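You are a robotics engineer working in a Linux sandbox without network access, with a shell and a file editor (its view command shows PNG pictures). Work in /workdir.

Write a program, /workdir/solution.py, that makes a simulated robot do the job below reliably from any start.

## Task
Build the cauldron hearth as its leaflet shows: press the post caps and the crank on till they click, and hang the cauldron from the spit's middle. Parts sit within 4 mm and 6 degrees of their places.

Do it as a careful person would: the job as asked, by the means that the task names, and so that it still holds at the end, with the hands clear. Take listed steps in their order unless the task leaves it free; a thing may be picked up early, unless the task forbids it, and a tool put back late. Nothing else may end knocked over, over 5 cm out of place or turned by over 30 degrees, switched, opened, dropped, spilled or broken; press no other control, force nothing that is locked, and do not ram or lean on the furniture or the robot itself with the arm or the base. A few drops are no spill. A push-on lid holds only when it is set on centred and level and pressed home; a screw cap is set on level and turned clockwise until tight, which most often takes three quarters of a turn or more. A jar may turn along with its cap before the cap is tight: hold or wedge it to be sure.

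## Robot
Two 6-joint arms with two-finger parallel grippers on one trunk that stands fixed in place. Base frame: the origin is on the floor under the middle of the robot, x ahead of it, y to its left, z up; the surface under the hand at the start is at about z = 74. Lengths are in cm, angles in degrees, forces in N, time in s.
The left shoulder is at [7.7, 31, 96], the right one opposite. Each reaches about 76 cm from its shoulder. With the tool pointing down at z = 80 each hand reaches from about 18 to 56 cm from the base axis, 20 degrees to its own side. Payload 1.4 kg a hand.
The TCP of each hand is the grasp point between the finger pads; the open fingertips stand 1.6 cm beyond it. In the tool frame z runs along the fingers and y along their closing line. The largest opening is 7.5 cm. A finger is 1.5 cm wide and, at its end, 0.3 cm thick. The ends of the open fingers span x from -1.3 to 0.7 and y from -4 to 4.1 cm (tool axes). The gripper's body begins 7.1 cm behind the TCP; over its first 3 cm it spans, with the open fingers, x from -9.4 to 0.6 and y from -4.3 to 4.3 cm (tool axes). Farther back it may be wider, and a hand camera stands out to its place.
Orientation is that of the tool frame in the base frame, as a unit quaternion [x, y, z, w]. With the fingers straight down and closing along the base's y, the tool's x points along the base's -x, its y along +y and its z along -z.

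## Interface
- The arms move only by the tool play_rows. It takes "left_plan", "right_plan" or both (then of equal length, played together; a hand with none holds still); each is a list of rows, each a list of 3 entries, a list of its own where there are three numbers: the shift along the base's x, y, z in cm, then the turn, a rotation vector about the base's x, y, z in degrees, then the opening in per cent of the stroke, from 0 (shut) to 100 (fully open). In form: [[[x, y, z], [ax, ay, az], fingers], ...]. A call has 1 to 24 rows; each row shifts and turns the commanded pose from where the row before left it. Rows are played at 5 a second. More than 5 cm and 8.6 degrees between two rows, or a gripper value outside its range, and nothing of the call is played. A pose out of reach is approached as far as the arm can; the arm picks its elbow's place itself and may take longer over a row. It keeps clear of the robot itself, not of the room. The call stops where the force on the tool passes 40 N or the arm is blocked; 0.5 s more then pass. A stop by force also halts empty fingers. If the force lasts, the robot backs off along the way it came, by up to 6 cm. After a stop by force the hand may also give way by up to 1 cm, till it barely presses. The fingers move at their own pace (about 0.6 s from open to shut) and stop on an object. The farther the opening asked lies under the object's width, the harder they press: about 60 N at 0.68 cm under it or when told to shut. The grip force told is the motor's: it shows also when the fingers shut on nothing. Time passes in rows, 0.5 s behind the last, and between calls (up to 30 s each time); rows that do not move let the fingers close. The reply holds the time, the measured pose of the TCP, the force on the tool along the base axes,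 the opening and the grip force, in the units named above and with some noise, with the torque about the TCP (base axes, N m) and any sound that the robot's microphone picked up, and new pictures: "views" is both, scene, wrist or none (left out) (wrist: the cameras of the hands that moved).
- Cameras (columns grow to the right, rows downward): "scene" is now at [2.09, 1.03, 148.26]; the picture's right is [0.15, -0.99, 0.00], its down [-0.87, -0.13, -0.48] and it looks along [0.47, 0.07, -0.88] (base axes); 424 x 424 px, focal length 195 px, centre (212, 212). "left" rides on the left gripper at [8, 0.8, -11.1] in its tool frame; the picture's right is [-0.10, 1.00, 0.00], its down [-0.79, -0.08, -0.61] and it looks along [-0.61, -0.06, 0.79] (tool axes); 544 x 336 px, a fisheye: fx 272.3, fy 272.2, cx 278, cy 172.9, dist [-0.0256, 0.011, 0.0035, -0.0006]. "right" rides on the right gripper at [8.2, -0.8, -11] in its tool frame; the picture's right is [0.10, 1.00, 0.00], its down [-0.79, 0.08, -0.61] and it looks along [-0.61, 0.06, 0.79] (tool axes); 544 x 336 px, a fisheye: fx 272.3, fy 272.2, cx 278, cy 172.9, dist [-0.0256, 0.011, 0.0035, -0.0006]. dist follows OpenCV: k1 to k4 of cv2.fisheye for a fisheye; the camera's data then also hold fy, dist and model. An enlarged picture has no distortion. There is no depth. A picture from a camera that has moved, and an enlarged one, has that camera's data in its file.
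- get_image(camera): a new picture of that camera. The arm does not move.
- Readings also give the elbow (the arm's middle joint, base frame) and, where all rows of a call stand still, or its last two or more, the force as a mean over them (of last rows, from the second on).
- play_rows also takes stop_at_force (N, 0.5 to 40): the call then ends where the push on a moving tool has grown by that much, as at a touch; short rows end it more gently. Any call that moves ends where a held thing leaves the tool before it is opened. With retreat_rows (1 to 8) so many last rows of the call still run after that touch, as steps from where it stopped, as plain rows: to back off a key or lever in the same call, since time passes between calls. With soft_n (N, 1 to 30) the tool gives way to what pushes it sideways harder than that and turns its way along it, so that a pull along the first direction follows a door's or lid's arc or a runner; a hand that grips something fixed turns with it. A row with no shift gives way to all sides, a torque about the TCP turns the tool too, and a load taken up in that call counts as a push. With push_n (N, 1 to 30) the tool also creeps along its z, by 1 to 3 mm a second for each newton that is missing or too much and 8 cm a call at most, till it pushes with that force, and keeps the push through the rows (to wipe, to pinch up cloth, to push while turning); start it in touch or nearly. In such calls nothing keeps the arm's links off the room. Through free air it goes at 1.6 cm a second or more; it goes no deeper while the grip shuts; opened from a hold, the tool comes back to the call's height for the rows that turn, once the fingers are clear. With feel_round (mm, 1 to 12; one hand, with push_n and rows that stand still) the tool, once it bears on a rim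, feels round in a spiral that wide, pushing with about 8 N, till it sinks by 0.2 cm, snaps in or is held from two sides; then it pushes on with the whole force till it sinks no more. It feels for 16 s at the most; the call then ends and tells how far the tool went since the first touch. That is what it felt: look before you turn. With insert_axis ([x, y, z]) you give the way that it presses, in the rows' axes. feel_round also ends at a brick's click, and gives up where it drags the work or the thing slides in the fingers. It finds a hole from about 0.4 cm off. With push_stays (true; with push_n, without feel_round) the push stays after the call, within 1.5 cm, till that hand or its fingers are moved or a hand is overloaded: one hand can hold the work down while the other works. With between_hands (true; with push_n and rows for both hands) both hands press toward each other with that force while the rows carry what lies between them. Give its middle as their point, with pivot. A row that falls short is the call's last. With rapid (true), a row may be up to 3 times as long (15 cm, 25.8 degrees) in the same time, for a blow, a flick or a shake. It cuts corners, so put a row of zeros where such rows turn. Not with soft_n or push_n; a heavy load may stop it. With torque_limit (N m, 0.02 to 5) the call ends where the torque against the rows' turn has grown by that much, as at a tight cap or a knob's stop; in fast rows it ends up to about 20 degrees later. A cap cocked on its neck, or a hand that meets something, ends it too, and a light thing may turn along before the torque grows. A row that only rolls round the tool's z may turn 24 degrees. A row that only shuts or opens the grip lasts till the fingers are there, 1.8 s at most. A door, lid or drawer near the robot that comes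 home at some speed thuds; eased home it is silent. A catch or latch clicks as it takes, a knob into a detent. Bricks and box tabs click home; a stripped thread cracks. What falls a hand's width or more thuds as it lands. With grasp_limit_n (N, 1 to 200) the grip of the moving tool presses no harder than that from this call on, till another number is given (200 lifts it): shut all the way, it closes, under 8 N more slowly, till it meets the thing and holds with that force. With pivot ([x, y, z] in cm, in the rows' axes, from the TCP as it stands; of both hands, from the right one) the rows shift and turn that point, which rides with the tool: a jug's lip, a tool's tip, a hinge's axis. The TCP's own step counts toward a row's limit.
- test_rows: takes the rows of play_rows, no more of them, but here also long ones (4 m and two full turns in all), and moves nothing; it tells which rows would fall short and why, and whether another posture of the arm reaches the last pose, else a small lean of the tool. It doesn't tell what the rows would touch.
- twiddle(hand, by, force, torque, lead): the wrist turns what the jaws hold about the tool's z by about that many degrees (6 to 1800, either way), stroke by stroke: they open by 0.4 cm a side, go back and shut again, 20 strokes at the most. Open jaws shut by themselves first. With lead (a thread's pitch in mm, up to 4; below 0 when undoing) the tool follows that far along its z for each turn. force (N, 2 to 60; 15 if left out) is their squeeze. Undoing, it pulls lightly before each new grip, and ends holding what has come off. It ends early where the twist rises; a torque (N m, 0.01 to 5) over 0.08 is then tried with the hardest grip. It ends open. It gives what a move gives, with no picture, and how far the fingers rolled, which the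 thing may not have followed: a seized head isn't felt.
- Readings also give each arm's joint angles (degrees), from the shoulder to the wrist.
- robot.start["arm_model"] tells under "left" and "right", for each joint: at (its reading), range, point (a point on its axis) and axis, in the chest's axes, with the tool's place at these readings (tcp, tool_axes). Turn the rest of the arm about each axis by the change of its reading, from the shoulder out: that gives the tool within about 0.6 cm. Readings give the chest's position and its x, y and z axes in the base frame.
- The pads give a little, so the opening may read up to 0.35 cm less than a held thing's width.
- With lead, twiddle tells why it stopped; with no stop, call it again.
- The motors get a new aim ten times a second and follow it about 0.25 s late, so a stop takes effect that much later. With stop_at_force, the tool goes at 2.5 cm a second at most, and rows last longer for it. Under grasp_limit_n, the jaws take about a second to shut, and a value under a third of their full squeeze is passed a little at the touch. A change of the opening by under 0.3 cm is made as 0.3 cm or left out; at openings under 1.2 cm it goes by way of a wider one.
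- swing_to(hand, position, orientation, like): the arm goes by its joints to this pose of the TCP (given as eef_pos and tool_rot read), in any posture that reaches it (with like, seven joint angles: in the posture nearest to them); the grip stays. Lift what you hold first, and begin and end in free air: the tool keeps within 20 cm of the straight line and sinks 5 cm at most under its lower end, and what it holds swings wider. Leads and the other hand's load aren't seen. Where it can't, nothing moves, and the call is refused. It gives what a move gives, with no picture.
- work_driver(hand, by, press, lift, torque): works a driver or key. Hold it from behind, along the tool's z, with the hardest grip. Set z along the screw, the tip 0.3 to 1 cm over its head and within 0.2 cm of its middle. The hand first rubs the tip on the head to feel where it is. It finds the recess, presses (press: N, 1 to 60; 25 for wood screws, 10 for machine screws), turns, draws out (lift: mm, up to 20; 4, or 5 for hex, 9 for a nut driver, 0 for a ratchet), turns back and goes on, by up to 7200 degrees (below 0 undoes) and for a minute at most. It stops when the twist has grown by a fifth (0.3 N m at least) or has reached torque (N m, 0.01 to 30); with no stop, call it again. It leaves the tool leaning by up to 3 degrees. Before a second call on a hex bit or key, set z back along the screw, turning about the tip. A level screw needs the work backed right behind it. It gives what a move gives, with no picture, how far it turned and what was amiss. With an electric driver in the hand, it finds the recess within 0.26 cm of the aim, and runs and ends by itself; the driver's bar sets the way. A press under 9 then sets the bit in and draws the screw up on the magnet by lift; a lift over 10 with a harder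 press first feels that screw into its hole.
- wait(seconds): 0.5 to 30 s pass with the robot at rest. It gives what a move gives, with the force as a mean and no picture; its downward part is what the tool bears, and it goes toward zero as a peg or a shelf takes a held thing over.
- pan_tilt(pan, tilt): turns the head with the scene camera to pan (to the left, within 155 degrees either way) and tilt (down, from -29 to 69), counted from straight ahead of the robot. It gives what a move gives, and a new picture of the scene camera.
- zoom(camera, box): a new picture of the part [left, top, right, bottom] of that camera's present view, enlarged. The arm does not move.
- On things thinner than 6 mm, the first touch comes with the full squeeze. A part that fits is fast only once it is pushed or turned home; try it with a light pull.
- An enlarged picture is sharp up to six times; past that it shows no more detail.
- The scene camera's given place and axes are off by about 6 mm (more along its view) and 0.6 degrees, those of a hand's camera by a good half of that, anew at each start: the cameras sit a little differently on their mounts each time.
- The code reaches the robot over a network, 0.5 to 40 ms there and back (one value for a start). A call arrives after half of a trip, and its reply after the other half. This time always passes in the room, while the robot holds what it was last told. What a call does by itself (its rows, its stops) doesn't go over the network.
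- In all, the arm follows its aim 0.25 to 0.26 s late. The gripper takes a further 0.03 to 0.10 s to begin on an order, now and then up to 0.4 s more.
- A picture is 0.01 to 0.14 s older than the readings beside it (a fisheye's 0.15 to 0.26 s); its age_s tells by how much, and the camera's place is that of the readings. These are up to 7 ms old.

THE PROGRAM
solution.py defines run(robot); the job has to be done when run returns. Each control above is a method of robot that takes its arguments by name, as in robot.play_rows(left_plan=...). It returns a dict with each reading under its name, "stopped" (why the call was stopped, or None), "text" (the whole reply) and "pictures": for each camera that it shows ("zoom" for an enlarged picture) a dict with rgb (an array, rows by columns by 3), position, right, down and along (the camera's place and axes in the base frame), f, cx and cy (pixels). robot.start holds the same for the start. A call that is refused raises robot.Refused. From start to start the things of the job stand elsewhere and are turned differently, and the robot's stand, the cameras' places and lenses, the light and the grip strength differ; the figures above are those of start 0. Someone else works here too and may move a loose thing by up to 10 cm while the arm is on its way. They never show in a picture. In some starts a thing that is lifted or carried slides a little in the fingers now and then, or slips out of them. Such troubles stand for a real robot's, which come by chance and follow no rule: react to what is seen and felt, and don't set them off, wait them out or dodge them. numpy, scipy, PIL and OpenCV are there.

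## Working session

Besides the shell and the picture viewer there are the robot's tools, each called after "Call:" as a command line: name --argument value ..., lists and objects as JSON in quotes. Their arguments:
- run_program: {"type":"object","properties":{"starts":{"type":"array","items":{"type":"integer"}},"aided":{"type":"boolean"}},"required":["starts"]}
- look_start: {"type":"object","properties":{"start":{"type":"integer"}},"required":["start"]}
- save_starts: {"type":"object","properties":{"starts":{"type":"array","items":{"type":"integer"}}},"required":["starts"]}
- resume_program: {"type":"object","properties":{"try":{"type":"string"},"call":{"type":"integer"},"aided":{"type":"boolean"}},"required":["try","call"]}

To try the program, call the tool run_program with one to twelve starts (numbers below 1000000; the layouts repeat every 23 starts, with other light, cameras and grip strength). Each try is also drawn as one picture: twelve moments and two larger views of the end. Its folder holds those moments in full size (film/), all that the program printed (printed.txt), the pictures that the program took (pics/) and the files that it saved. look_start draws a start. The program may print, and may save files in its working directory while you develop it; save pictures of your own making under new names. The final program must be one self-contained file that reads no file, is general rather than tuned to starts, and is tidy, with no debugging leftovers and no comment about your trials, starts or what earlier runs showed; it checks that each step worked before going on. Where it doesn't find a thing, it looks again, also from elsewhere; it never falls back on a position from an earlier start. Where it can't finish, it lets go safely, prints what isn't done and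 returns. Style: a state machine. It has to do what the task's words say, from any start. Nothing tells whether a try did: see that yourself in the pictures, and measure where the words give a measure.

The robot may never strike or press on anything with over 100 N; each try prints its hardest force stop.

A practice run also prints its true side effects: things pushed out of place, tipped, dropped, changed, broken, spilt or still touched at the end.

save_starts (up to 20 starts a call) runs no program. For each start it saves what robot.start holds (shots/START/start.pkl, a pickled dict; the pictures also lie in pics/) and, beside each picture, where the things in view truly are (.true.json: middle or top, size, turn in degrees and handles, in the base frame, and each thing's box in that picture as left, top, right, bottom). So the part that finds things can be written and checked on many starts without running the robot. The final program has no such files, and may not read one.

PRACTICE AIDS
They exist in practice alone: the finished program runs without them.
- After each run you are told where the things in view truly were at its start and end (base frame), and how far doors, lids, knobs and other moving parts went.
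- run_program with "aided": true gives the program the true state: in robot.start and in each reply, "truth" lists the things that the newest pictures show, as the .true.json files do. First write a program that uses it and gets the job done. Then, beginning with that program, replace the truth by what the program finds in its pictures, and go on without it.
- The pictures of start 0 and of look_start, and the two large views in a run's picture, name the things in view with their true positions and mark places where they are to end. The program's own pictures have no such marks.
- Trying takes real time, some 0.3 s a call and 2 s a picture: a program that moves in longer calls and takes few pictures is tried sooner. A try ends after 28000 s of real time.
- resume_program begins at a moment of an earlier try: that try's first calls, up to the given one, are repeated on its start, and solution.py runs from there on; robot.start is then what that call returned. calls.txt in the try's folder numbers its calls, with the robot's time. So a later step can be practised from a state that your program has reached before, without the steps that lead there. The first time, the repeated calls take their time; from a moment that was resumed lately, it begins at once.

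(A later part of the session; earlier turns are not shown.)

```bash
cd /workdir && cat src/30_kit.py src/35_world.py
```

```text
# ---------------------------------------------------------------- the kit

# Heights below the slab's top, and the lower edge of the forks above it.
BOARD_Z, TABLE_Z, HOLE_DEPTH, RECESS_DEPTH = -2.2, -3.1, 1.6, 0.5
POST_LENGTH, FORK_DEPTH, CAP_DEPTH = 16.2, 1.8, 0.8
SPIT_HEIGHT, HOOK_HEIGHT = 13.2, 9.32
RECESS, TOADSTOOL_HOLE, PUMPKIN_HOLE = (2.8, 0.0), (-4.8, -3.0), (-4.4, -9.0)
SOCKETS, WOODPILE = ((2.8, 7.5), (2.8, -7.5)), (-4.4, 6.55)
BOARD_EDGES, MAT_EDGES, TABLE_FRONT = ((-18, 12), (-33, 33)), ((-21.2, 15), (-26.8, 26.8)), -23.3
ALONG_Y = turn(EX, -90)
# How far along the pads a part may be held, and the drawback of each.
PADS = ((0.4, 0.0), (0.9, 0.4), (1.25, 2.0))


def slab_shape():
    marks = mark(circle(1.88, 0, 12, RECESS))
    for hole in (TOADSTOOL_HOLE, PUMPKIN_HOLE):
        marks += mark(circle(0.54, 0, 12, hole))
    for socket in SOCKETS:
        marks += mark(rectangle(2.06, 1.26, 0, socket))
    holes = [(RECESS, 2.1), (TOADSTOOL_HOLE, 0.8), (PUMPKIN_HOLE, 0.8)] + [(s, 1.4) for s in SOCKETS]
    joints = [((x, y, 0), (x, y + 1, 0)) for x in (4.44, 2.22, 0, -2.22, -6.58) for y in np.arange(-11.5, 11)]
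    rows = (7.5, 6.6, 4.4, 2.2, 0, -2.2, -4.4, -6.6, -7.5)
    for i, (far, near) in enumerate(zip(rows, rows[1:])):
        joints += [((far - 0.2, y, 0), (near + 0.2, y, 0)) for y in np.arange(-9 - 1.5 * (i % 2), 11, 3)]
    for joint in joints:
        if all(np.hypot(p[0] - x, p[1] - y) > r for p in joint for (x, y), r in holes):
            marks += mark(joint, kind=JOINT, closed=False)
    pins = [rod((x, y, 0), (x, y, 2.4), 0.2, "black", 8) for x in (-2.78, -6.02) for y in (8.25, 4.85)]
    return Shape([box((-7.5, 7.5), (-12, 12), (BOARD_Z, 0), "slab")] + pins, marks)


def holder_shapes():
    """The stands and cradles on the board, and the brackets round the slab."""
    blocks = [(7.8, 30, 3.2, 2.4, 1.5), (7.8, 24.2, 2.4, 3.2, 1.5), (7, -18.4, 4.7, 1.9, 1.0),
              (7, -23.9, 6.2, 1.9, 1.0), (-13.3, -17.5, 2.1, 2.1, 1.2), (-12.8, -24, 2.1, 2.1, 1.2),
              (0.4, -30, 1.0, 2.0, 1.7), (-6.6, -30, 1.0, 2.0, 1.7)]
    blocks += [(7 * i, 11.5 * j, 2.4, 2.4, 1.0) for i in (1, -1) for j in (1, -1)]
    return [Shape([prism(rectangle(a, b, 0, (x, y)), (BOARD_Z, BOARD_Z + h), "holder")]) for x, y, a, b, h in blocks]


def bevelled(x, y, z, bevel, colour, centre=(0, 0)):
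    """A block whose upper edges are chamfered."""
    layers = [(x, y, z[0]), (x, y, z[1] - bevel), (x - 2 * bevel, y - 2 * bevel, z[1])]
    return Solid(np.vstack([rectangle(*layer, centre) for layer in layers]), colour)


def flame_shape():
    return Shape([lathe([(1.77, 0), (1.77, 1.88), (1.65, 2.0)], "white", n=32),
                  lathe([(0.28, 2.0), (0.45, 2.55), (0.27, 3.3), (0, 3.8)], "orange", n=12)])


def ring_shape():
    profile = [(0.6, 0), (1, 0.33), (1, 0.95), (0.55, 1.34)]
    stone = np.vstack([circle(r, z, 12) for r, z in profile]) * (0.48, 0.63, 1) + (2.37, 0, 0)
    stones = [Solid(stone @ turn(EZ, a).T, "grey") for a in np.arange(13) * 360 / 13]
    return Shape(stones + band(1.87, 2.5, (0, 0.8), "grey", 26))


def log_shape():
    return Shape([lathe([(0.6, -2.7), (0.7, -2.6), (0.7, 2.6), (0.6, 2.7)], "bark")])


def toadstool_shape():
    return Shape([lathe([(0.5, 0), (0.5, 3.54)], "white"),
                  lathe([(1.36, 3.54), (1.36, 3.89), (1.08, 4.52), (0.5, 4.91), (0, 5.0)], "red")])


def pumpkin_shape():
    body = [(0.73, 1.65), (1.49, 2.0), (1.67, 2.64), (1.67, 3.25), (1.34, 3.87), (0.84, 4.02)]
    return Shape([lathe([(0.5, 0), (0.5, 1.65)], "orange"), lathe(body, "orange"),
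                  lathe([(0.19, 4.0), (0.19, 4.7)], "bark", n=8)])


def post_shape():
    fork = (POST_LENGTH - FORK_DEPTH, POST_LENGTH)
    prongs = [bevelled(0.55, 1.2, fork, 0.13, "wood", (x, 0)) for x in (0.725, -0.725)]
    return Shape([box((-1, 1), (-0.6, 0.6), (0, fork[0]), "wood")] + prongs)


def cap_shape():
    return Shape([bevelled(2.8, 2.0, (0, 1.34), 0.19, "brass"), ball(0.44, 0.44, (0, 0, 1.8), "brass")])


def spit_shape():
    """z runs from the middle toward the knob."""
    collars = [(6.4, 0.61, 0.37, 0.27), (-6.4, 0.61, 0.37, 0.27), (0.7, 0.68, 0.32, 0.12),
               (-0.7, 0.68, 0.32, 0.12), (-8.57, 0.62, 0.26, 0.12)]
    solids = [lathe([(0.28, -11.6), (0.4, -11.45), (0.4, 8.8)], "steel", n=16),
              lathe([(0.4, 8.8), (0.8, 9.12), (0.8, 10.31), (0.5, 10.62)], "steel")]
    return Shape(solids + [lathe([(0.4, z - foot), (r, z - top), (r, z + top), (0.4, z + foot)], "steel", n=16)
                           for z, r, foot, top in collars])


def gear_shape(radius, teeth, spokes, colour):
    faces, root, window = (-0.39, 0.39), radius - 0.3, radius - 0.71
    tooth = [(root - 0.03, -0.2), (root - 0.03, 0.2), (radius, -0.07), (radius, 0.07)]
    solids = [lathe([(0.74, z) for z in faces], colour, n=20)] + band(window, root, faces, colour, teeth)
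    solids += [prism(tooth, faces, colour, pose(turn(EZ, 360 * (i + 0.5) / teeth))) for i in range(teeth)]
    solids += [box((0.6, window + 0.1), (-0.19, 0.19), faces, colour, pose(turn(EZ, 360 * i / spokes)))
               for i in range(spokes)]
    return Shape(solids, [m for z in faces for m in mark(circle(0.44, z, 16), np.sign(z) * EZ)])


def crank_shape():
    """z leaves the socket's mouth, x runs along the arm."""
    handle = [(0.63, -4.03), (0.8, -3.86), (0.8, -1.71), (0.63, -1.61)]
    return Shape([lathe([(0.8, -1.61), (0.8, 0)], "black"), box((0, 2.92), (-0.46, 0.46), (-1.61, -1.11), "black"),
                  lathe(handle, "red", shift(2.82, 0, 0))], mark(circle(0.43, 0, 16)))


def cauldron_shape():
    """The bail spans y, the hook opens toward x."""
    half = [(0, 2.61, 4.27), (0, 2.28, 5.53), (0, 1.36, 6.5)]
    bail = half + [(0, 0, 6.89)] + [(x, -y, z) for x, y, z in half[::-1]]
    bow = [(-0.78 * np.cos(a), 0, 9.12 + 0.78 * np.sin(a)) for a in np.radians([0, 40, 80, 120, 160])]
    hook = [(0, 0, 6.89), (-0.78, 0, 7.92)] + bow + [(0.89, 0, 8.77)]
    wires = [rod(a, b, 0.18, "black", 8) for line in (bail, hook) for a, b in zip(line, line[1:])]
    return Shape([lathe([(1.79, 0), (2.66, 1.1), (2.81, 2.11), (2.65, 3.03), (2.17, 3.94)], "black"),
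                  lathe([(2.17, 3.94), (2.48, 4.25), (2.48, 4.45)], "black"),
                  lathe([(2.0, 4.4), (2.0, 4.46)], "brew")] + wires)


def spins(step, axis=EZ):
    return [turn(axis, a) for a in np.arange(0, 360, step)]


class Kind:
    """One sort of part.

    keys are the colours to look for; twins are the turns that leave it looking the same; rests are the
    directions that point up when it lies still; pinches are (point, closing line, width, drawback)."""

    def __init__(self, name, shape, keys, twins, rests, pinches):
        self.name, self.shape, self.keys = name, shape, keys.split()
        self.twins = np.array(twins)
        self.round = len(twins) > 2
        self.rests = unit(rests)
        self.ups = np.concatenate([self.rests @ R.T for R in self.twins])
        self.stands = self.rests[0, 2] > 0.9 and self.twins[:, 2, 2].min() > 0
        self.skin = Skin(shape)
        self.pinches = pinches

    @cached_property
    def grips(self):
        rolls = pose(np.array(spins(10, EY)))
        grips = [(pose(turn_onto(EY, line), point) @ roll @ shift(0, 0, -pad), width, drawback + shallow)
                 for point, line, width, drawback in self.pinches for pad, shallow in PADS for roll in rolls]
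        return Grips(self, *map(np.array, zip(*grips))).workable()

    def way_up(self, R):
        """Which of the rests each of these turns is nearest to."""
        return (R[:, 2] @ self.ups.T).argmax(1) % len(self.rests)

    def nearest(self, T, like):
        """The twin of pose T that is turned most like another pose."""
        R = T[:3, :3] @ self.twins
        R = R[(R * like[:3, :3]).sum((1, 2)).argmax()]
        return pose(turn_onto(like[:3, 2], R[:, 2]) @ like[:3, :3] if self.round else R, T[:3, 3])

    def apart(self, A, B):
        """How far (cm) two poses differ, once twins are allowed for."""
        marks = self.shape.centre + self.shape.radius / 2 * np.vstack([np.eye(3), -np.eye(3)])
        return float(np.linalg.norm(carry(self.nearest(B, A), marks) - carry(A, marks), axis=1).max())


def make_kinds():
    whirl, half_turns, alone = spins(15), spins(180), [np.eye(3)]
    both_ways = whirl + [turn(EX, 180) @ R for R in whirl]
    sides = [EX, -EX, EY, -EY]

    def across(z, width, drawback=0.0, lines=(EY,), x=0.0):
        return [((x, 0, z), line, width, drawback) for line in lines]

    def gear(name, radius, teeth, spokes, colour):
        return Kind(name, gear_shape(radius, teeth, spokes, colour), colour, both_ways, [EZ, EY],
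                    across(0, 2 * radius))

    all_round = [R @ EY for R in spins(30)]
    kinds = [
        Kind("flame", flame_shape(), "white", whirl, [EZ, EX, (1, 0, -0.97)],
             across(1.1, 3.54) + across(1.5, 3.54, 0.5)),
        Kind("ring", ring_shape(), "grey", whirl, [EZ, -EZ], across(0.7, 5.65) + across(0.95, 5.65, 0.5)),
        Kind("log", log_shape(), "bark", both_ways, [EX], across(0, 5.4, 0, [EZ]) + across(0, 1.4)),
        Kind("toadstool", toadstool_shape(), "red", whirl, [EZ, (1, 0, 0.24)],
             across(3.72, 2.72) + across(2.6, 1.0, 1.5)),
        Kind("pumpkin", pumpkin_shape(), "orange", whirl, [EZ, (1, 0, 0.5), EX, (1, 0, -1.3)],
             across(2.95, 3.3) + across(0.7, 1.0, 2)),
        Kind("post", post_shape(), "wood", half_turns, sides,
             [p for z in np.arange(4, 14.1, 2) for p in across(z, 1.2, z / 3 - 1) + across(z, 2.0, z / 3 - 1, [EX])]),
        Kind("spit", spit_shape(), "steel", whirl, [(1, 0, -0.01)],
             [p for z in (-3.6, -2.2, 2.2, 3.6) for p in across(z, 0.8, abs(z - 1.5) / 4)]),
        Kind("cap", cap_shape(), "brass", half_turns,
             [EZ] + sides + [(0, 1, -0.68), (0, -1, -0.68), (1, 0, -1.05), (-1, 0, -1.05)],
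             across(0.7, 2.8, 0, [EX]) + across(0.7, 2.0) + across(1.0, 2.0, 0.5)),
        gear("big gear", 2.52, 28, 5, "brass"),
        gear("little gear", 1.75, 20, 3, "copper"),
        Kind("crank", crank_shape(), "red", alone, [EY, -EY, (0.7, 0, 1), (0.4, 0, -1)],
             across(-0.55, 1.6, 0, all_round) + across(-2.8, 1.6, 1, all_round, 2.82)),
        Kind("cauldron", cauldron_shape(), "brew black", alone,
             [EZ, (1, 0, -0.3), (-1, 0, -0.3), (0, 1, -0.36), (0, -1, -0.36)],
             across(2.1, 5.62, 0, all_round) + across(4.35, 4.96, 1, all_round))]
    return {kind.name: kind for kind in kinds}


# ---------------------------------------------------------------- what stands on the table

SLAB_TOP = 77.1
KEY_HEIGHTS = {"brew": 2.3, "black": 0.0}
LEAFLET_SIZE, LEAFLET_LEAN = (34.0, 25.0), 15.0


def varied(worth, ways, n):
    """The n best, counting against each the better ones that lie the same way up."""
    order = np.argsort(-worth)
    way = ways[order]
    rank = np.array([(way[:i] == w).sum() for i, w in enumerate(way)])
    return order[np.argsort(0.02 * rank - worth[order])[:n]]


class Part(Frame):
    """A part of the kit; its parent is the slab, or the hand that holds it."""

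    def __init__(self, kind, parent, local=None):
        super().__init__(pose() if local is None else local, parent, kind.shape, 0.05)
        self.kind, self.seat = kind, None
        self.found = self.sure = local is not None
        self.doubt = spread(0.3, 3)

    @property
    def middle(self):
        return carry(self.T, self.shape.centre)


class World:
    """The slab, the things fixed around it and the parts."""

    def __init__(self, kinds):
        self.kinds, self.rng, self.tones = kinds, np.random.default_rng(0), {}
        self.slab = slab = Frame(shift(45, 0, SLAB_TOP), shape=slab_shape())
        self.holders = [Frame(pose(), slab, shape, 0.1) for shape in holder_shapes()]
        self.board = Frame(pose(), slab, Shape([box(*BOARD_EDGES, (TABLE_Z, BOARD_Z), "board")]))
        width, height = LEAFLET_SIZE
        self.leaflet = Frame(pose(turn(EY, LEAFLET_LEAN), (16, 0, TABLE_Z)), slab,
                             Shape([box((0, 0.4), (-width / 2, width / 2), (0, height), "paper")]), 0.3)
        racked = [("post", np.eye(3), (7.8, 30, BOARD_Z)), ("post", turn(EZ, 90), (7.8, 24.2, BOARD_Z)),
                  ("spit", turn(EY, 90), (-3, -30, -0.6)), ("crank", ALONG_Y, (-2.5, -19, -1.4)),
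                  ("big gear", ALONG_Y, (7, -23.9, 0.3)), ("little gear", ALONG_Y, (7, -18.4, -0.45))]
        racked += [("log", turn(EZ, 12 * k) @ ALONG_Y, (-13.8, 9.5 * k, -1.5)) for k in (1, 0, -1)]
        self.parts = [Part(kinds[name], slab, pose(R, p)) for name, R, p in racked]
        self.parts += [Part(kinds[name], slab)
                       for name in ("cauldron", "pumpkin", "toadstool", "cap", "cap", "flame", "ring")]

    def things(self, but=None):
        """All that may hide something or be in the way, the robot aside."""
        return [self.slab, self.leaflet] + self.holders + [p for p in self.parts if p.found and p is not but]

    def level(self, points):
        """Height of the table, the board or the slab under these points."""
        x, y, _ = np.moveaxis(carry(inverse(self.slab.T), points), -1, 0)
        (near, far), (right, left) = BOARD_EDGES
        z = np.where((x > near) & (x < far) & (y > right) & (y < left), BOARD_Z, TABLE_Z)
        return SLAB_TOP + np.where((np.abs(x) < 7.5) & (np.abs(y) < 12), 0.0, z)

    def on_table(self, points):
        x, y, _ = np.moveaxis(carry(inverse(self.slab.T), points), -1, 0)
        behind = carry(inverse(self.leaflet.T), points)
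        screened = (behind[..., 0] > -0.5) & (np.abs(behind[..., 1]) < LEAFLET_SIZE[0] / 2 + 3)
        return (x > TABLE_FRONT - 0.5) & (x < 30) & (np.abs(y) < 60) & ~screened

    def balance(self, view, usual):
        """The tone that the board has in this view, judged from all the bare ground in it."""
        pixels = np.stack(np.meshgrid(*[np.linspace(8, n - 8, 22) for n in view.size]), -1).reshape(-1, 2)
        pixels = pixels[view.rays(pixels)[:, 2] < -0.15]
        tones = []
        for colour, z in (("slab", 0), ("board", BOARD_Z), ("table", TABLE_Z)) if len(pixels) else ():
            points = view.at_height(pixels, SLAB_TOP + z + 0.1)
            x, y, _ = carry(inverse(self.slab.T), points).T
            use = (np.abs(self.level(points) - SLAB_TOP - z) < 0.1) & self.on_table(points)
            use &= (colour != "table") | (np.abs(y) > 33) | (x > 15)
            use[use] = ~view.hidden(points[use], self.things())
            if use.any():
                tones += list(view.sample(pixels[use]) - PALETTE[colour][0])
        tones = np.reshape(tones, (-1, 3))
        if usual is not None:
            tones = tones[np.abs(tones - usual)[:, 1:].max(1) < 0.15]
        if len(tones) < 25:
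            return usual
        return np.float32([np.percentile(tones[:, 0], 65), *np.median(tones[:, 1:], axis=0)])

    def colours(self, view, part=None):
        if view.balance is None:
            view.balance = self.balance(view, self.tones.get(view.source))
            self.tones.setdefault(view.source, view.balance)
        return Colours(view, self.things(part)[1:], self.slab)

    def find_slab(self, view):
        """Lay the slab on the dark grey oblong that its edges and joints fit best."""
        steps = np.arange(-80, 81) / 2
        grid = np.stack(np.meshgrid(steps, steps, [0.0], indexing="ij"), -1)[:, :, 0]
        guesses, given = [], view.camera.T
        for yaw in range(-30, 31, 6):
            points = carry(pose(turn(EZ, yaw), (45, 0, SLAB_TOP)), grid)
            warmth = view.sample(view.project(points)).sum(2)
            contrast = cv2.blur(warmth, (61, 43)) - cv2.blur(warmth, (49, 31))
            contrast[np.hypot(grid[..., 0], grid[..., 1]) > 25] = -9
            best = np.unravel_index(contrast.argmax(), contrast.shape)
            guesses.append((-contrast[best], yaw, points[best]))
        for _, yaw, point in sorted(guesses, key=lambda g: g[0])[:5]:
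            self.slab.T, view.camera.T = pose(turn(EZ, yaw), point), given
            free = [Free(self.slab, spread((2, 2, 0.001), (0.001, 0.001, 5))), Free(view.camera, spread(0.6, 0.2))]
            for reach in (27, 9):
                edges = [Edges(view, self.slab, [])]
                take_shift(edges, best_shift(edges, reach), free[0])
            if fit([(view, self.slab)], free, [], (10, 8, 6, 4, 3, 2), 700)[0].support() > 0.6:
                return True
        return False

    def find_leaflet(self, view):
        """Stand the leaflet where pale paper meets the table along its foot and its lower sides."""
        half = LEAFLET_SIZE[0] / 2
        border = [(0, y, 0, 0, -1) for y in np.linspace(1 - half, half - 1, 14)]
        border = np.array(border + [(0, k * half, z, k, 0) for k in (1, -1) for z in np.arange(1, 8)])
        outward = np.c_[np.zeros(len(border)), border[:, 3:]]
        places = np.stack(np.meshgrid(np.arange(13, 30, 0.5), np.arange(-16, 16, 0.5), [TABLE_Z]), -1).reshape(-1, 3)
        strange = np.minimum(np.linalg.norm((view.tone - view.balance - np.float32(PALETTE["slab"][0]))[..., 1:], axis=2), 0.3)
        best = (-np.inf, None)
        for yaw in range(-24, 25, 2):
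            R = turn(EZ, yaw) @ turn(EY, LEAFLET_LEAN)
            outside, inside = [view.sample(view.project(carry(self.slab.T, places[:, None] + (border[:, :3] + k * outward) @ R.T)),
                                           strange).sum(1) for k in (0.5, -0.5)]
            i = (outside - inside).argmax()
            best = max(best, (outside[i] - inside[i], pose(R, places[i])), key=lambda b: b[0])
        self.leaflet.local = best[1]

    def drop(self, kind, R, p):
        """The same poses, lowered or raised till they rest on the ground, and how odd each would be."""
        points = kind.skin.points[::2] @ R.transpose(0, 2, 1) + p[:, None]
        level = self.level(points)
        slant = np.arccos(np.minimum((R[:, 2] @ kind.ups.T).max(1), 1))
        oddness = np.minimum(slant / 0.3, 1) * np.where(np.ptp(level, axis=1) > 0, 0.02, 0.12)
        oddness += 0.06 * (R[:, 2] @ kind.rests[0] < 0.8) * kind.stands
        return p + np.outer((level - points[..., 2]).max(1), EZ), oddness

    def search(self, part, maps, spot, reach=0.8):
        """The few poses of a part about a spot that best agree with the colours in some views."""
        kind, rng = part.kind, self.rng
        centre = kind.shape.centre

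        def rate(R, middle, lift, blur):
            p, oddness = self.drop(kind, R, middle - R @ centre)
            p = p + np.outer(lift, EZ)
            worth = sum(m.score(kind.skin, R, p, blur)[0] for m in maps) / len(maps) / kind.skin.area
            return worth - oddness - 0.15 * lift, p

        R = [turn(EZ, rng.uniform(0, 360)) @ turn_onto(kind.rests[i % len(kind.rests) * (i % 3 > 0)], EZ)
             for i in range(500)]
        R = np.concatenate([R, Rotation.random(400, rng).as_matrix()])
        middle, lift = spot + rng.normal(0, reach / 2, (len(R), 3)), np.zeros(len(R))
        worth, p = rate(R, middle, lift, 0.4)
        for keep, size, blur in ((48, 1.0, 0.3), (32, 0.7, 0.3), (24, 0.5, 0.15), (16, 0.3, 0.1), (12, 0.2, 0.0),
                                 (12, 0.1, 0.0), (12, 0.05, 0.0)):
            best = np.repeat(varied(worth, kind.way_up(R), keep), 30)
            noise = rng.normal(0, size, (len(best), 7)) * (np.arange(len(best)) % 30 > 0)[:, None]
            noise[:, 3:5] *= rng.random((len(best), 1)) < 0.5
            R = Rotation.from_rotvec(noise[:, 3:6] * 0.6 / max(1, kind.shape.radius / 4)).as_matrix() @ R[best]
            middle = middle[best] + noise[:, :3] * 0.7
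            lift = np.maximum(lift[best] + 0.6 * noise[:, 6] * (len(maps) > 1), 0)
            worth, p = rate(R, middle, lift, blur)
            best = worth.reshape(-1, 30).argmax(1) + 30 * np.arange(keep)
            R, middle, lift, worth, p = R[best], middle[best], lift[best], worth[best], p[best]
        poses = []
        for i in np.argsort(-worth):
            T = pose(R[i], p[i])
            if worth[i] > 0.1 and worth[i] > worth.max() - 0.15 and all(kind.apart(T, U) > 0.3 for U in poses):
                poses.append(T)
        return poses[:6]

    def agreement(self, part, maps):
        """The share of a part's visible area whose colour is right, less the share whose colour is wrong."""
        T = part.T
        scores = np.array([m.score(part.kind.skin, T[None, :3, :3], T[None, :3, 3]) for m in maps])
        return float(scores[:, 0].sum() / scores[:, 1].sum())

    def locate(self, part, maps, spot, guesses=(), reach=0.8):
        """Set a part to its likeliest pose about a spot; returns its colour agreement and edge support."""
        views, others, best = [m.view for m in maps], self.things(part), (-9, 0.0, 0.0, part.T, part.doubt)
        hands = [Free(view.camera.parent, view.doubt) for view in views[1:]]
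        for T in list(guesses) + self.search(part, maps, spot, reach):
            part.T = T
            free = Free(part, spread((0.3, 0.3, 0.1 * len(maps)), 6))
            edges = fit([(v, part) for v in views], [free] + hands, others, (12, 8, 5, 3)[-2 - len(maps):], 200)
            R, p = part.T[None, :3, :3], part.T[None, :3, 3]
            area = sum(m.score(part.kind.skin, R, p)[0][0] for m in maps) / len(maps)
            worth = area / part.kind.skin.area + 0.5 * support(edges) - self.drop(part.kind, R, p)[1][0]
            if worth > best[0]:
                best = (worth, self.agreement(part, maps), support(edges), part.T, free.covariance + spread(0.2, 2))
            for hand in hands:
                hand.reset()
        _, agreement, edge_support, part.T, part.doubt = best
        return agreement, edge_support

    def spots(self, part, colours):
        """Places in a view where a part may lie, the likeliest first."""
        kind = part.kind
        spots = [s for key in kind.keys for s in colours.spots(key, SLAB_TOP + KEY_HEIGHTS.get(key, -1.1), kind.skin.area)]
        return [point for _, point in sorted(spots, key=lambda s: -s[0]) if self.on_table(point)]
```

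```bash
cd /workdir && cat src/40_kinematics.py src/45_hand.py src/50_space.py src/55_grips.py
```

```text
# ---------------------------------------------------------------- kinematics

DOWN = np.diag([-1.0, 1.0, -1.0])
WRIST = np.array([-4.4, 0.0, -16.63])
UPPER_ARM, FOREARM, WRIST_LINK = 26.4, np.array([24.5, 0.0, 6.0]), 7.4
JOINT_AXES = np.array([EZ, EY, EY, EY, EX, EZ])
CROSS = np.cross(np.eye(3), JOINT_AXES[:, None])
SQUARE = np.array([0.0, 0.0, 90.0, 90.0, 90.0, 0.0])
LOWEST = np.array([-148.0, -88.0, 2.0, -88.0, 2.0, -118.0])
HIGHEST = np.array([173.0, 118.0, 175.0, 88.0, 178.0, 118.0])


def aim(yaw=0.0, pitch=0.0, roll=0.0):
    """A tool that points down, pitched away from the robot and turned about the vertical."""
    return turn(EZ, yaw) @ turn(EY, -pitch) @ turn(EX, roll) @ DOWN


class Chain:
    """Forward and inverse kinematics of one arm; side is 1 for the left one, -1 for the right."""

    def __init__(self, side):
        self.foot = np.array([6.0, 30.0 * side, 96.0])
        self.sense = np.array([-side, 1, 1, 1, side, side], float)

    def links(self, q):
        """A point on each joint's axis, the axes, and the pose of the TCP; for one posture or a stack."""
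        a = np.radians((q - SQUARE) * self.sense)[..., None, None] * np.ones((3, 3))
        turns = np.eye(3) + np.sin(a) * CROSS + (1 - np.cos(a)) * (CROSS @ CROSS)
        R, p = np.eye(3), self.foot
        points, axes = np.zeros((2,) + q.shape + (3,))
        for k, step in enumerate((2 * EX, UPPER_ARM * EZ, FOREARM, -WRIST_LINK * EZ, 0 * EZ, -DOWN @ WRIST)):
            points[..., k, :], axes[..., k, :] = p, R @ JOINT_AXES[k] * self.sense[k]
            R = R @ turns[..., k, :, :]
            p = p + R @ step
        return points, axes, pose(R @ DOWN, p)

    def forward(self, q):
        return self.links(q)[2]

    def inverse(self, T):
        """Joint angles for a pose or a stack of poses; not a number where out of reach."""
        R = T[..., :3, :3]
        w = T[..., :3, 3] + R @ WRIST - self.foot
        swing = np.arctan2(w[..., 1], w[..., 0])
        c, s = np.cos(swing)[..., None], np.sin(swing)[..., None]
        M = R @ DOWN
        out, side, up = c * M[..., 0, :] + s * M[..., 1, :], c * M[..., 1, :] - s * M[..., 0, :], M[..., 2, :]
        pitch = np.arctan2(out[..., 2], up[..., 2])
        lean = np.arcsin(np.clip(-side[..., 2], -1, 1))
        roll = np.arctan2(side[..., 0], side[..., 1])
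        x = np.hypot(w[..., 0], w[..., 1]) - 2 + WRIST_LINK * np.sin(pitch)
        z = w[..., 2] + WRIST_LINK * np.cos(pitch)
        lower = np.linalg.norm(FOREARM)
        cosine = (x * x + z * z - UPPER_ARM ** 2 - lower ** 2) / (2 * UPPER_ARM * lower)
        bend = np.arccos(np.where(np.abs(cosine) < 1, cosine, np.nan))
        shoulder = np.arctan2(x, z) - np.arctan2(lower * np.sin(bend), UPPER_ARM + lower * cosine)
        elbow = bend - np.arctan2(FOREARM[0], FOREARM[2])
        a = np.stack([swing, shoulder, elbow, pitch - shoulder - elbow, lean, roll], -1)
        q = SQUARE + self.sense * np.degrees(a)
        q[..., 3] = (q[..., 3] + 180) % 360 - 180
        return q


def leeway(q):
    """How far (degrees) a posture keeps from the joints' ends and from a stretched elbow."""
    room = np.minimum(q - LOWEST, HIGHEST - q)
    room[..., 2] = np.minimum(room[..., 2], (q[..., 2] - 27) / 2)
    return np.nan_to_num(room.min(-1), nan=-99.0)


class Calibration:
    """What lies between an arm's readings and the truth, learnt from its camera's views of the slab.

    The unknowns: joint offsets (6), sag under the hand's weight (6), the foot's place and tilt (6)
    and the camera's seat on the hand (6)."""

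    PLAY = np.radians([0.13, 0.08, 0.08, 0.14, 0.14, 0.14])

    def __init__(self, chain, mount):
        self.chain, self.seat = chain, mount
        self.x, self.views = np.zeros(24), []
        self.prior = block_diag(np.diag(np.radians([1.5, 1.5, 1.5, 3, 3, 4]) ** 2),
                                np.diag(np.radians([0.01, 0.2, 0.2, 0.4, 0.4, 0.3]) ** 2),
                                spread(0.8, (0.15, 0.15, 0.01)), spread(0.3, 0.4))
        self.covariance = self.prior.copy()

    @property
    def mount(self):
        return nudge(self.seat, self.x[18:])

    def loads(self, q):
        points, axes, T = self.chain.links(q)
        lever = np.cross(carry(T, [(-3, 0, -8)]) - points, -EZ)
        return (lever * axes).sum(-1) / (10, 30, 30, 10, 10, 10)

    def errors(self, q):
        return np.degrees(self.x[:6] + self.x[6:12] * self.loads(q))

    def stand(self):
        foot = shift(self.chain.foot)
        return nudge(foot, self.x[12:18]) @ inverse(foot)

    def truth(self, q):
        return self.stand() @ self.chain.forward(q + self.errors(q))

    def posture(self, T):
        """The readings at which the hand truly has this pose."""
        q = self.chain.inverse(inverse(self.stand()) @ T)
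        return q - self.errors(q - np.degrees(self.x[:6]))

    def jacobian(self, q, point):
        """How a frame at this point of the hand moves with each unknown, and the play's covariance."""
        points, axes, T = self.chain.links(q + self.errors(q))
        joints = np.c_[np.cross(axes, point - points), axes].T
        foot = np.eye(6)
        foot[:3, 3:] = np.cross(np.eye(3), point - self.chain.foot).T
        play = (joints * self.PLAY ** 2) @ joints.T + spread(0.03, 0.04)
        return np.c_[joints, joints * self.loads(q), foot, np.kron(np.eye(2), T[:3, :3])], play

    def doubt(self, q):
        """Covariance of the hand's true pose in this posture."""
        J, play = self.jacobian(q, self.truth(q)[:3, 3])
        return J[:, :18] @ self.covariance[:18, :18] @ J[:, :18].T + play

    def learn(self, q, camera, covariance):
        """Take in one measured pose of the camera."""
        self.views.append((q, camera, covariance))
        for _ in range(3 if len(self.views) < 4 else 1):
            H = np.linalg.inv(self.prior)
            b = -H @ self.x
            for posture, seen, noise in self.views:
                J, play = self.jacobian(posture, seen[:3, 3])
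                miss = twist(seen, self.truth(posture) @ self.mount)
                W = np.linalg.inv(noise + play)
                if len(self.views) > 4:
                    W = W / (1 + miss @ W @ miss / 25)
                H, b = H + J.T @ W @ J, b + J.T @ W @ miss
            self.covariance = np.linalg.inv(H)
            self.x = self.x + self.covariance @ b


# ---------------------------------------------------------------- the shape of the hand

STROKE = 7.5
# Sections of a finger in the tool frame: z, the x of its slanted back, its thickness.
FINGER = np.array([(1.6, -0.5, 0.3), (-0.9, -3.0, 0.7), (-3.1, -5.2, 1.7), (-4.7, -7.5, 2.5), (-5.3, -9.6, 2.6),
                   (-6.4, -9.6, 2.6)])
FINGER_FRONT = 0.65


def finger_shape(side):
    rows = [[(x, side * y, z) for x in (FINGER_FRONT, back) for y in (0, thick)] for z, back, thick in FINGER]
    return Shape([Solid(np.array(a + b), "black") for a, b in zip(rows, rows[1:])])


def palm_shape():
    return Shape([box((-9.4, 0.9), (-4.4, 4.4), (-8.8, -6.4), "black"),
                  rod((-4.4, 0, -8.8), (-4.4, 0, -19), 3.2, "black", 8), rod((0, 0, -10), (7, 0, -13), 1.0, "black", 6)])


def hand_balls():
    """Balls that fill the shut hand: x, y, z, radius, and the share of the opening by which each moves."""
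    balls, z = [], FINGER[0, 0] - 0.15
    while z > FINGER[-1, 0]:
        back, thick = (np.interp(-z, -FINGER[:, 0], FINGER[:, k]) for k in (1, 2))
        r = thick / 2
        pitch = max(0.4, 1.3 * r)
        balls += [(x, side * r, z, r, side / 2) for side in (1, -1)
                  for x in np.linspace(back + r, FINGER_FRONT - r, int((FINGER_FRONT - back) / pitch) + 1)]
        z -= pitch
    balls += [(x, y, -7.6, 1.6, 0) for x in np.linspace(-8.4, -0.4, 5) for y in np.linspace(-3.4, 3.4, 4)]
    balls += [(-4.4, 0, z, 3.3, 0) for z in (-10.5, -13, -15.5)] + [(-8.3, 0, -10, 2.2, 0)]
    balls += [(8.6, y, -11.9, 2.0, 0) for y in (-0.8, 0.8)] + [(x, 0, -10 - x / 3, 1.6, 0) for x in (1, 3.5, 6)]
    return np.array(balls)


BALLS = hand_balls()
PIECES = finger_shape(1), finger_shape(-1), palm_shape()


def hand_centres(T, opening):
    """Where the hand's balls lie in a stack of poses, each with its own opening."""
    return carry(T, BALLS[:, :3]) + (BALLS[:, 4] * np.reshape(opening, (-1, 1)))[..., None] * T[:, None, :3, 1]


def arm_balls(chain, q):
    """Centres and radii of balls that cover the wrist and the forearm in a stack of postures."""
    points, axes, _ = chain.links(q)
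    elbow, knuckle, wrist = points[:, 2], points[:, 3], points[:, 4]
    centres = [wrist + k * axes[:, 4] for k in (-7, -3.5, 0, 3.5, 7)]
    centres += [(wrist + knuckle) / 2] + [knuckle + t * (elbow - knuckle) for t in (0, 0.2, 0.4, 0.6)]
    return np.stack(centres, 1), np.array([3.8] * 5 + [5.5] * 5)


# ---------------------------------------------------------------- keeping clear

# The robot's base and chest, each as the x and z that it reaches to.
BODY, SHOULDER_RADIUS = ((16.8, 86.3), (7.3, 100.3)), 7.3
SPHERE = directions(20)


def ball_dots(centres, radii):
    return (centres[:, None] + radii[:, None, None] * SPHERE).reshape(-1, 3)


def clearance(tree, centres, radii, limit):
    """How far the nearest ball of each row keeps from the tree's points, up to a limit."""
    room = np.full(len(centres), limit, float)
    for group in (radii < 0.8, radii >= 0.8):
        if group.any() and len(centres):
            distance = tree.query(centres[:, group], distance_upper_bound=limit + radii[group].max())[0]
            room = np.minimum(room, (distance - radii[group]).min(1))
    return room


class Space:
    """The room that the table, the things on it, the robot's body and the other arm leave to one arm."""

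    def __init__(self, arm, but=(), alone=False):
        self.arm, self.world = arm, arm.world
        dots = [carry(b.T, b.shape.dots) for b in arm.world.things() if b not in but and b is not arm.held]
        self.tree = cKDTree(np.vstack(dots if alone else dots + [arm.other.dots()]))

    def room(self, T, q, opening, limit, load=None):
        """Clearance of the hand, the forearm and a load (points in the tool frame) in a stack of postures."""
        links, sizes = arm_balls(self.arm.chain, q)
        centres, radii = np.concatenate([hand_centres(T, opening), links], 1), np.r_[BALLS[:, 3], sizes]
        x, y, z = np.moveaxis(centres[:, :-3], -1, 0)
        foot = self.arm.chain.foot
        body = np.sqrt((x - foot[0]) ** 2 + (y - foot[1]) ** 2 + np.maximum(z - foot[2], 0) ** 2) - SHOULDER_RADIUS
        for front, top in BODY:
            body = np.minimum(body, np.hypot(np.maximum(x - front, 0), np.maximum(z - top, 0)))
        free = (body > radii[:-3]).all(1)
        if load is not None:
            centres, radii = np.concatenate([centres, carry(T, load)], 1), np.r_[radii, np.full(len(load), 0.1)]
        room = np.where(free, (centres[..., 2] - self.world.level(centres) - radii).min(1), -1)
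        live = room > -0.3
        room[live] = np.minimum(room[live], clearance(self.tree, centres[live], radii, limit))
        return np.minimum(room, limit)

    def cost(self, T, opening, need, load=None):
        """What speaks against each of a stack of hand poses; infinite if out of reach or tighter than need."""
        q = self.arm.calibration.posture(T)
        spare = leeway(q)
        live = spare > 2
        opening = np.broadcast_to(opening, len(T))
        room = self.room(T[live], q[live], opening[live], need + 1.2, load) - need
        cost = np.full(len(T), np.inf)
        cost[live] = np.where(room < 0, np.inf, 4 * np.exp(-np.abs(room) / 0.3) + 4 * np.exp(-spare[live] / 7))
        return cost

    def screened(self, eyes, point, skip):
        """Whether something stands in the line from each eye to a point, its last few centimetres aside."""
        to = eyes - point
        steps = np.linspace(skip, np.linalg.norm(to, axis=1), 16).T
        return clearance(self.tree, point + unit(to)[:, None] * steps[..., None], np.zeros(16), 0.9) < 0.8

    def route(self, goal, margin):
        """Postures, one for each row, that lead from the present one to the goal; None if there are none."""
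        arm, calibration, rng = self.arm, self.arm.calibration, self.world.rng
        load, opening = arm.load(), arm.width
        ends = np.array([arm.q, goal])
        places = calibration.truth(ends)
        tight = self.room(places, ends, opening, margin, load)

        def spare(q):
            T = calibration.truth(q)
            away = np.linalg.norm(T[:, None, :3, 3] - places[:, :3, 3], axis=2)
            room = self.room(T, q, opening, margin + 1.5, load)
            return room - np.minimum((tight - 0.1 - 0.2 * np.abs(tight) + 0.15 * away).min(1), margin), room, T

        def leg(a, b):
            return np.linspace(a, b, int(np.abs(b - a).max() / 1.2) + 3)

        nodes = ends
        if spare(leg(*ends))[0].min() < 0:
            T = calibration.truth(np.linspace(*ends, 5))
            moves = [(back, up, pull) for back in (0, 3, 7) for up in (0, 4, 9, 16, 23) for pull in (0, 8)]
            vias = [shift(-pull, 0, up) @ U @ shift(0, 0, -back) for U in T for back, up, pull in moves]
            vias += [nudge(vias[i], rng.normal(0, (5, 5, 4, 0.4, 0.4, 0.4))) for i in rng.integers(len(vias), size=60)]
            q = calibration.posture(np.array(vias))
            q = q[leeway(q) > 1]
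            q = q[np.abs(q[:, None] - ends).max(2).min(1) > 1]
            nodes = np.vstack([ends, q[spare(q)[0] > 0.2]])
        marks = np.c_[nodes / 4, calibration.truth(nodes)[:, :3, 3]]
        length, tried = np.linalg.norm(marks[:, None] - marks, axis=2) + 2, set()
        while len(tried) < 500:
            before = dijkstra(length, indices=1, return_predecessors=True)[1]
            if before[0] < 0:
                return None
            path = [0]
            while path[-1] != 1:
                path.append(before[path[-1]])
            for a, b in zip(path, path[1:]):
                if (a, b) not in tried:
                    tried.add((a, b))
                    if spare(leg(nodes[a], nodes[b]))[0].min() < 0:
                        length[a, b] = length[b, a] = 0
                        length[[a, b]] *= 1.02
                        length[:, [a, b]] *= 1.02
                        break
            else:
                return np.vstack([self.pace(q, *spare(q)[1:]) for q in map(leg, nodes[path], nodes[path[1:]])])
        return None

    @staticmethod
    def pace(q, room, T):
        """Thin a straight leg out to rows, the shorter the less room there is; it ends with a row at rest."""
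        shifts = np.linalg.norm(np.diff(T[:, :3, 3], axis=0), axis=1)
        turns = np.degrees(Rotation.from_matrix(T[1:, :3, :3] @ T[:-1, :3, :3].swapaxes(1, 2)).magnitude())
        turns = np.maximum(turns, np.abs(np.diff(q, axis=0)).max(1))
        time = np.r_[0, np.cumsum(np.maximum(shifts, turns / 2) / np.clip(room[1:], 1.0, 3.2))]
        at = np.interp(np.linspace(0, time[-1], int(time[-1]) + 2), time, np.linspace(0, 1, len(q)))
        return q[0] + np.outer(np.r_[at[1:], 1], q[-1] - q[0])


# ---------------------------------------------------------------- choosing grips

# How much wider than a part the fingers stand to take it and to let it go.
TAKE_SLACK, LEAVE_SLACK = 1.4, 0.7
PASSING_COST = 10.0


class Grips:
    """Ways to hold a part: for each the tool's pose in the part's frame, once for every twin of the part."""

    def __init__(self, kind, poses, widths, drawbacks):
        self.kind, self.widths, self.drawbacks = kind, widths, drawbacks
        self.poses = pose(kind.twins) @ poses[:, None]
        self.tree = cKDTree(kind.shape.dots)
        self.stand_offs = np.full(len(poses), 3.0)
        near = np.arange(len(poses))
        while len(near):
            T = poses[near] @ pose(p=np.outer(self.stand_offs[near], -EZ))
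            near = near[np.minimum(self.room(T, widths[near] + TAKE_SLACK), self.room(T, widths[near] / 2)) < 1.2]
            self.stand_offs[near] += 1.5

    def room(self, T, opening):
        return clearance(self.tree, hand_centres(T, opening), BALLS[:, 3], 1.3)

    def workable(self):
        """Those in which the hand meets the part with its pads only, and can be drawn off it."""
        keep = np.flatnonzero(self.stand_offs < 11)
        for back in (0, 0.7, 1.5, 3, 5):
            keep = keep[self.room(self.poses[keep, 0] @ shift(0, 0, -back), self.widths[keep] + 0.5) > 0.15]
        return Grips(self.kind, self.poses[keep, 0], self.widths[keep], self.drawbacks[keep])

    def costs(self, space, course, slack, watch=None):
        """What speaks against each grip on a part that rests at the first pose of a course and is carried along it.

        watch is a point that the camera should see well, the way that the part goes there, and the part's pose."""
        count = self.poses.shape[1]
        poses = self.poses.reshape(-1, 4, 4)
        widths, stand_offs = np.repeat(self.widths, count), np.repeat(self.stand_offs, count)
        stages = [(course[0], 0, slack, 0.05), (course[0], 1, slack, 0.7), (course[0], 0.5, slack, 0.2),
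                  (course[0], 0.2, slack, 0.1)] + [(T, 0, 0, 0.05) for T in course[1:]]
        cost, live = np.zeros(len(poses)), np.arange(len(poses))
        for T, back, extra, need in stages:
            hands = T @ poses[live] @ pose(p=np.outer(back * stand_offs[live], -EZ))
            cost[live] = np.maximum(cost[live], space.cost(hands, widths[live] + extra, need))
            live = live[np.isfinite(cost[live])]
        if watch is not None and len(live):
            point, way, T = watch
            cameras = T @ poses[live] @ space.arm.calibration.mount
            x, y, z = carry(inverse(cameras), point).T
            slant = np.degrees(np.arccos(unit(point - cameras[:, :3, 3]) @ way))
            cost[live] += np.minimum(((slant - 52) / 20) ** 2, 4) + np.linalg.norm([x, y, z], axis=0) / 8
            cost[live] += 6 * ((np.abs(y) > 0.52 * z) | (np.abs(x) > z))
            cost[live] += 3 * space.screened(cameras[:, :3, 3], point, 3.0)
        return cost.reshape(-1, count)

    def hand(self, k, twin=0):
        """Points on the hand that has this grip, in the part's frame."""
        return ball_dots(hand_centres(self.poses[k, twin][None], self.widths[k] + LEAVE_SLACK)[0], BALLS[:, 3])


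class Handover:
    """The best way to pass a part from one hand to the other in the air; its cost is infinite if there is none.

    Each side comes as an arm, its grips, and what each of them costs before or after the passing."""

    def __init__(self, giver, gives, give_costs, taker, takes, take_costs):
        self.cost, self.giver, self.taker, self.takes = np.inf, giver, taker, takes
        rng, pairs = giver.world.rng, []
        best_gives, best_takes = ([k for k in np.argsort(c)[:n] if np.isfinite(c[k])]
                                  for c, n in ((give_costs, 24), (take_costs, 40)))
        if not best_gives or not best_takes:
            return
        twins = np.arange(0, takes.poses.shape[1], 1 + takes.kind.round)
        b, twin = (m.ravel() for m in np.meshgrid(best_takes, twins))
        for a in best_gives:
            tree, room = cKDTree(gives.hand(a)), np.full(len(b), 1.2)
            away = gives.poses[a, 0, :3, 2]
            for back, gone, slack in ((0, 0, TAKE_SLACK), (0, 0, 0), (1.5, 0, TAKE_SLACK), (4, 0, TAKE_SLACK),
                                      (0, 1.5, 0), (0, 4, 0)):
                live = room > 0.3
                T = shift(gone * away) @ takes.poses[b[live], twin[live]] @ shift(0, 0, -back)
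                centres = hand_centres(T, takes.widths[b[live]] + slack)
                room[live] = np.minimum(room[live], clearance(tree, centres, BALLS[:, 3], 1.2))
            cost = give_costs[a] + take_costs[b] + 10 * np.exp(-np.abs(room) / 0.4)
            pairs += [(cost[i], a, b[i], twin[i]) for i in np.flatnonzero(room > 0.3)]
        spaces = [Space(arm, alone=True) for arm in (giver, taker)]
        offers = pose(np.array([aim(giver.side * rng.uniform(-130, 30), rng.uniform(-10, 100), rng.uniform(-70, 70))
                                for _ in range(2500)]), rng.uniform((28, -12, 88), (44, 12, 106), (2500, 3)))
        offer_costs = spaces[0].cost(offers, STROKE, 3.0) + spaces[0].cost(offers @ shift(0, 0, -6), STROKE, 2.0)
        offers, offer_costs = offers[np.isfinite(offer_costs)], offer_costs[np.isfinite(offer_costs)]
        for cost, a, k, twin in sorted(pairs)[:400]:
            if cost + 1 > self.cost:
                break
            parts = offers @ inverse(gives.poses[a, 0])
            grasps = parts @ takes.poses[k, twin]
            ease = offer_costs + 4 * np.exp(-leeway(taker.chain.inverse(grasps)) / 7)
            for i in np.argsort(ease)[:4]:
                if ease[i] < 8 and cost + ease[i] < self.cost:
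                    ease[i] += self.crowding(spaces[1], offers[i], grasps[i], parts[i], takes.stand_offs[k])
                    if cost + ease[i] < self.cost:
                        self.cost, self.give, self.offer, self.take = cost + ease[i], a, offers[i], (k, twin)

    def crowding(self, space, offer, grasp, part, stand_off):
        """What speaks against the taker's pose, given the table and the giver's arm."""
        shape = self.takes.kind.shape
        hands = np.array([grasp, grasp @ shift(0, 0, -stand_off - 1)])
        cost = space.cost(hands, STROKE, 2.5, carry(inverse(grasp) @ part, shape.dots[::20])).max()
        if np.isinf(cost):
            return cost
        (ours, sizes), (theirs, _) = (arm_balls(arm.chain, arm.calibration.posture(T[None]))
                                      for arm, T in ((self.taker, grasp), (self.giver, offer)))
        for links, other_links, T in ((ours, theirs, offer), (theirs, ours, grasp)):
            tree = cKDTree(ball_dots(np.r_[other_links[0], hand_centres(T[None], STROKE)[0]], np.r_[sizes, BALLS[:, 3]]))
            cost += np.inf if clearance(tree, links, sizes, 3.0)[0] < 2.5 else 0
        return cost
```

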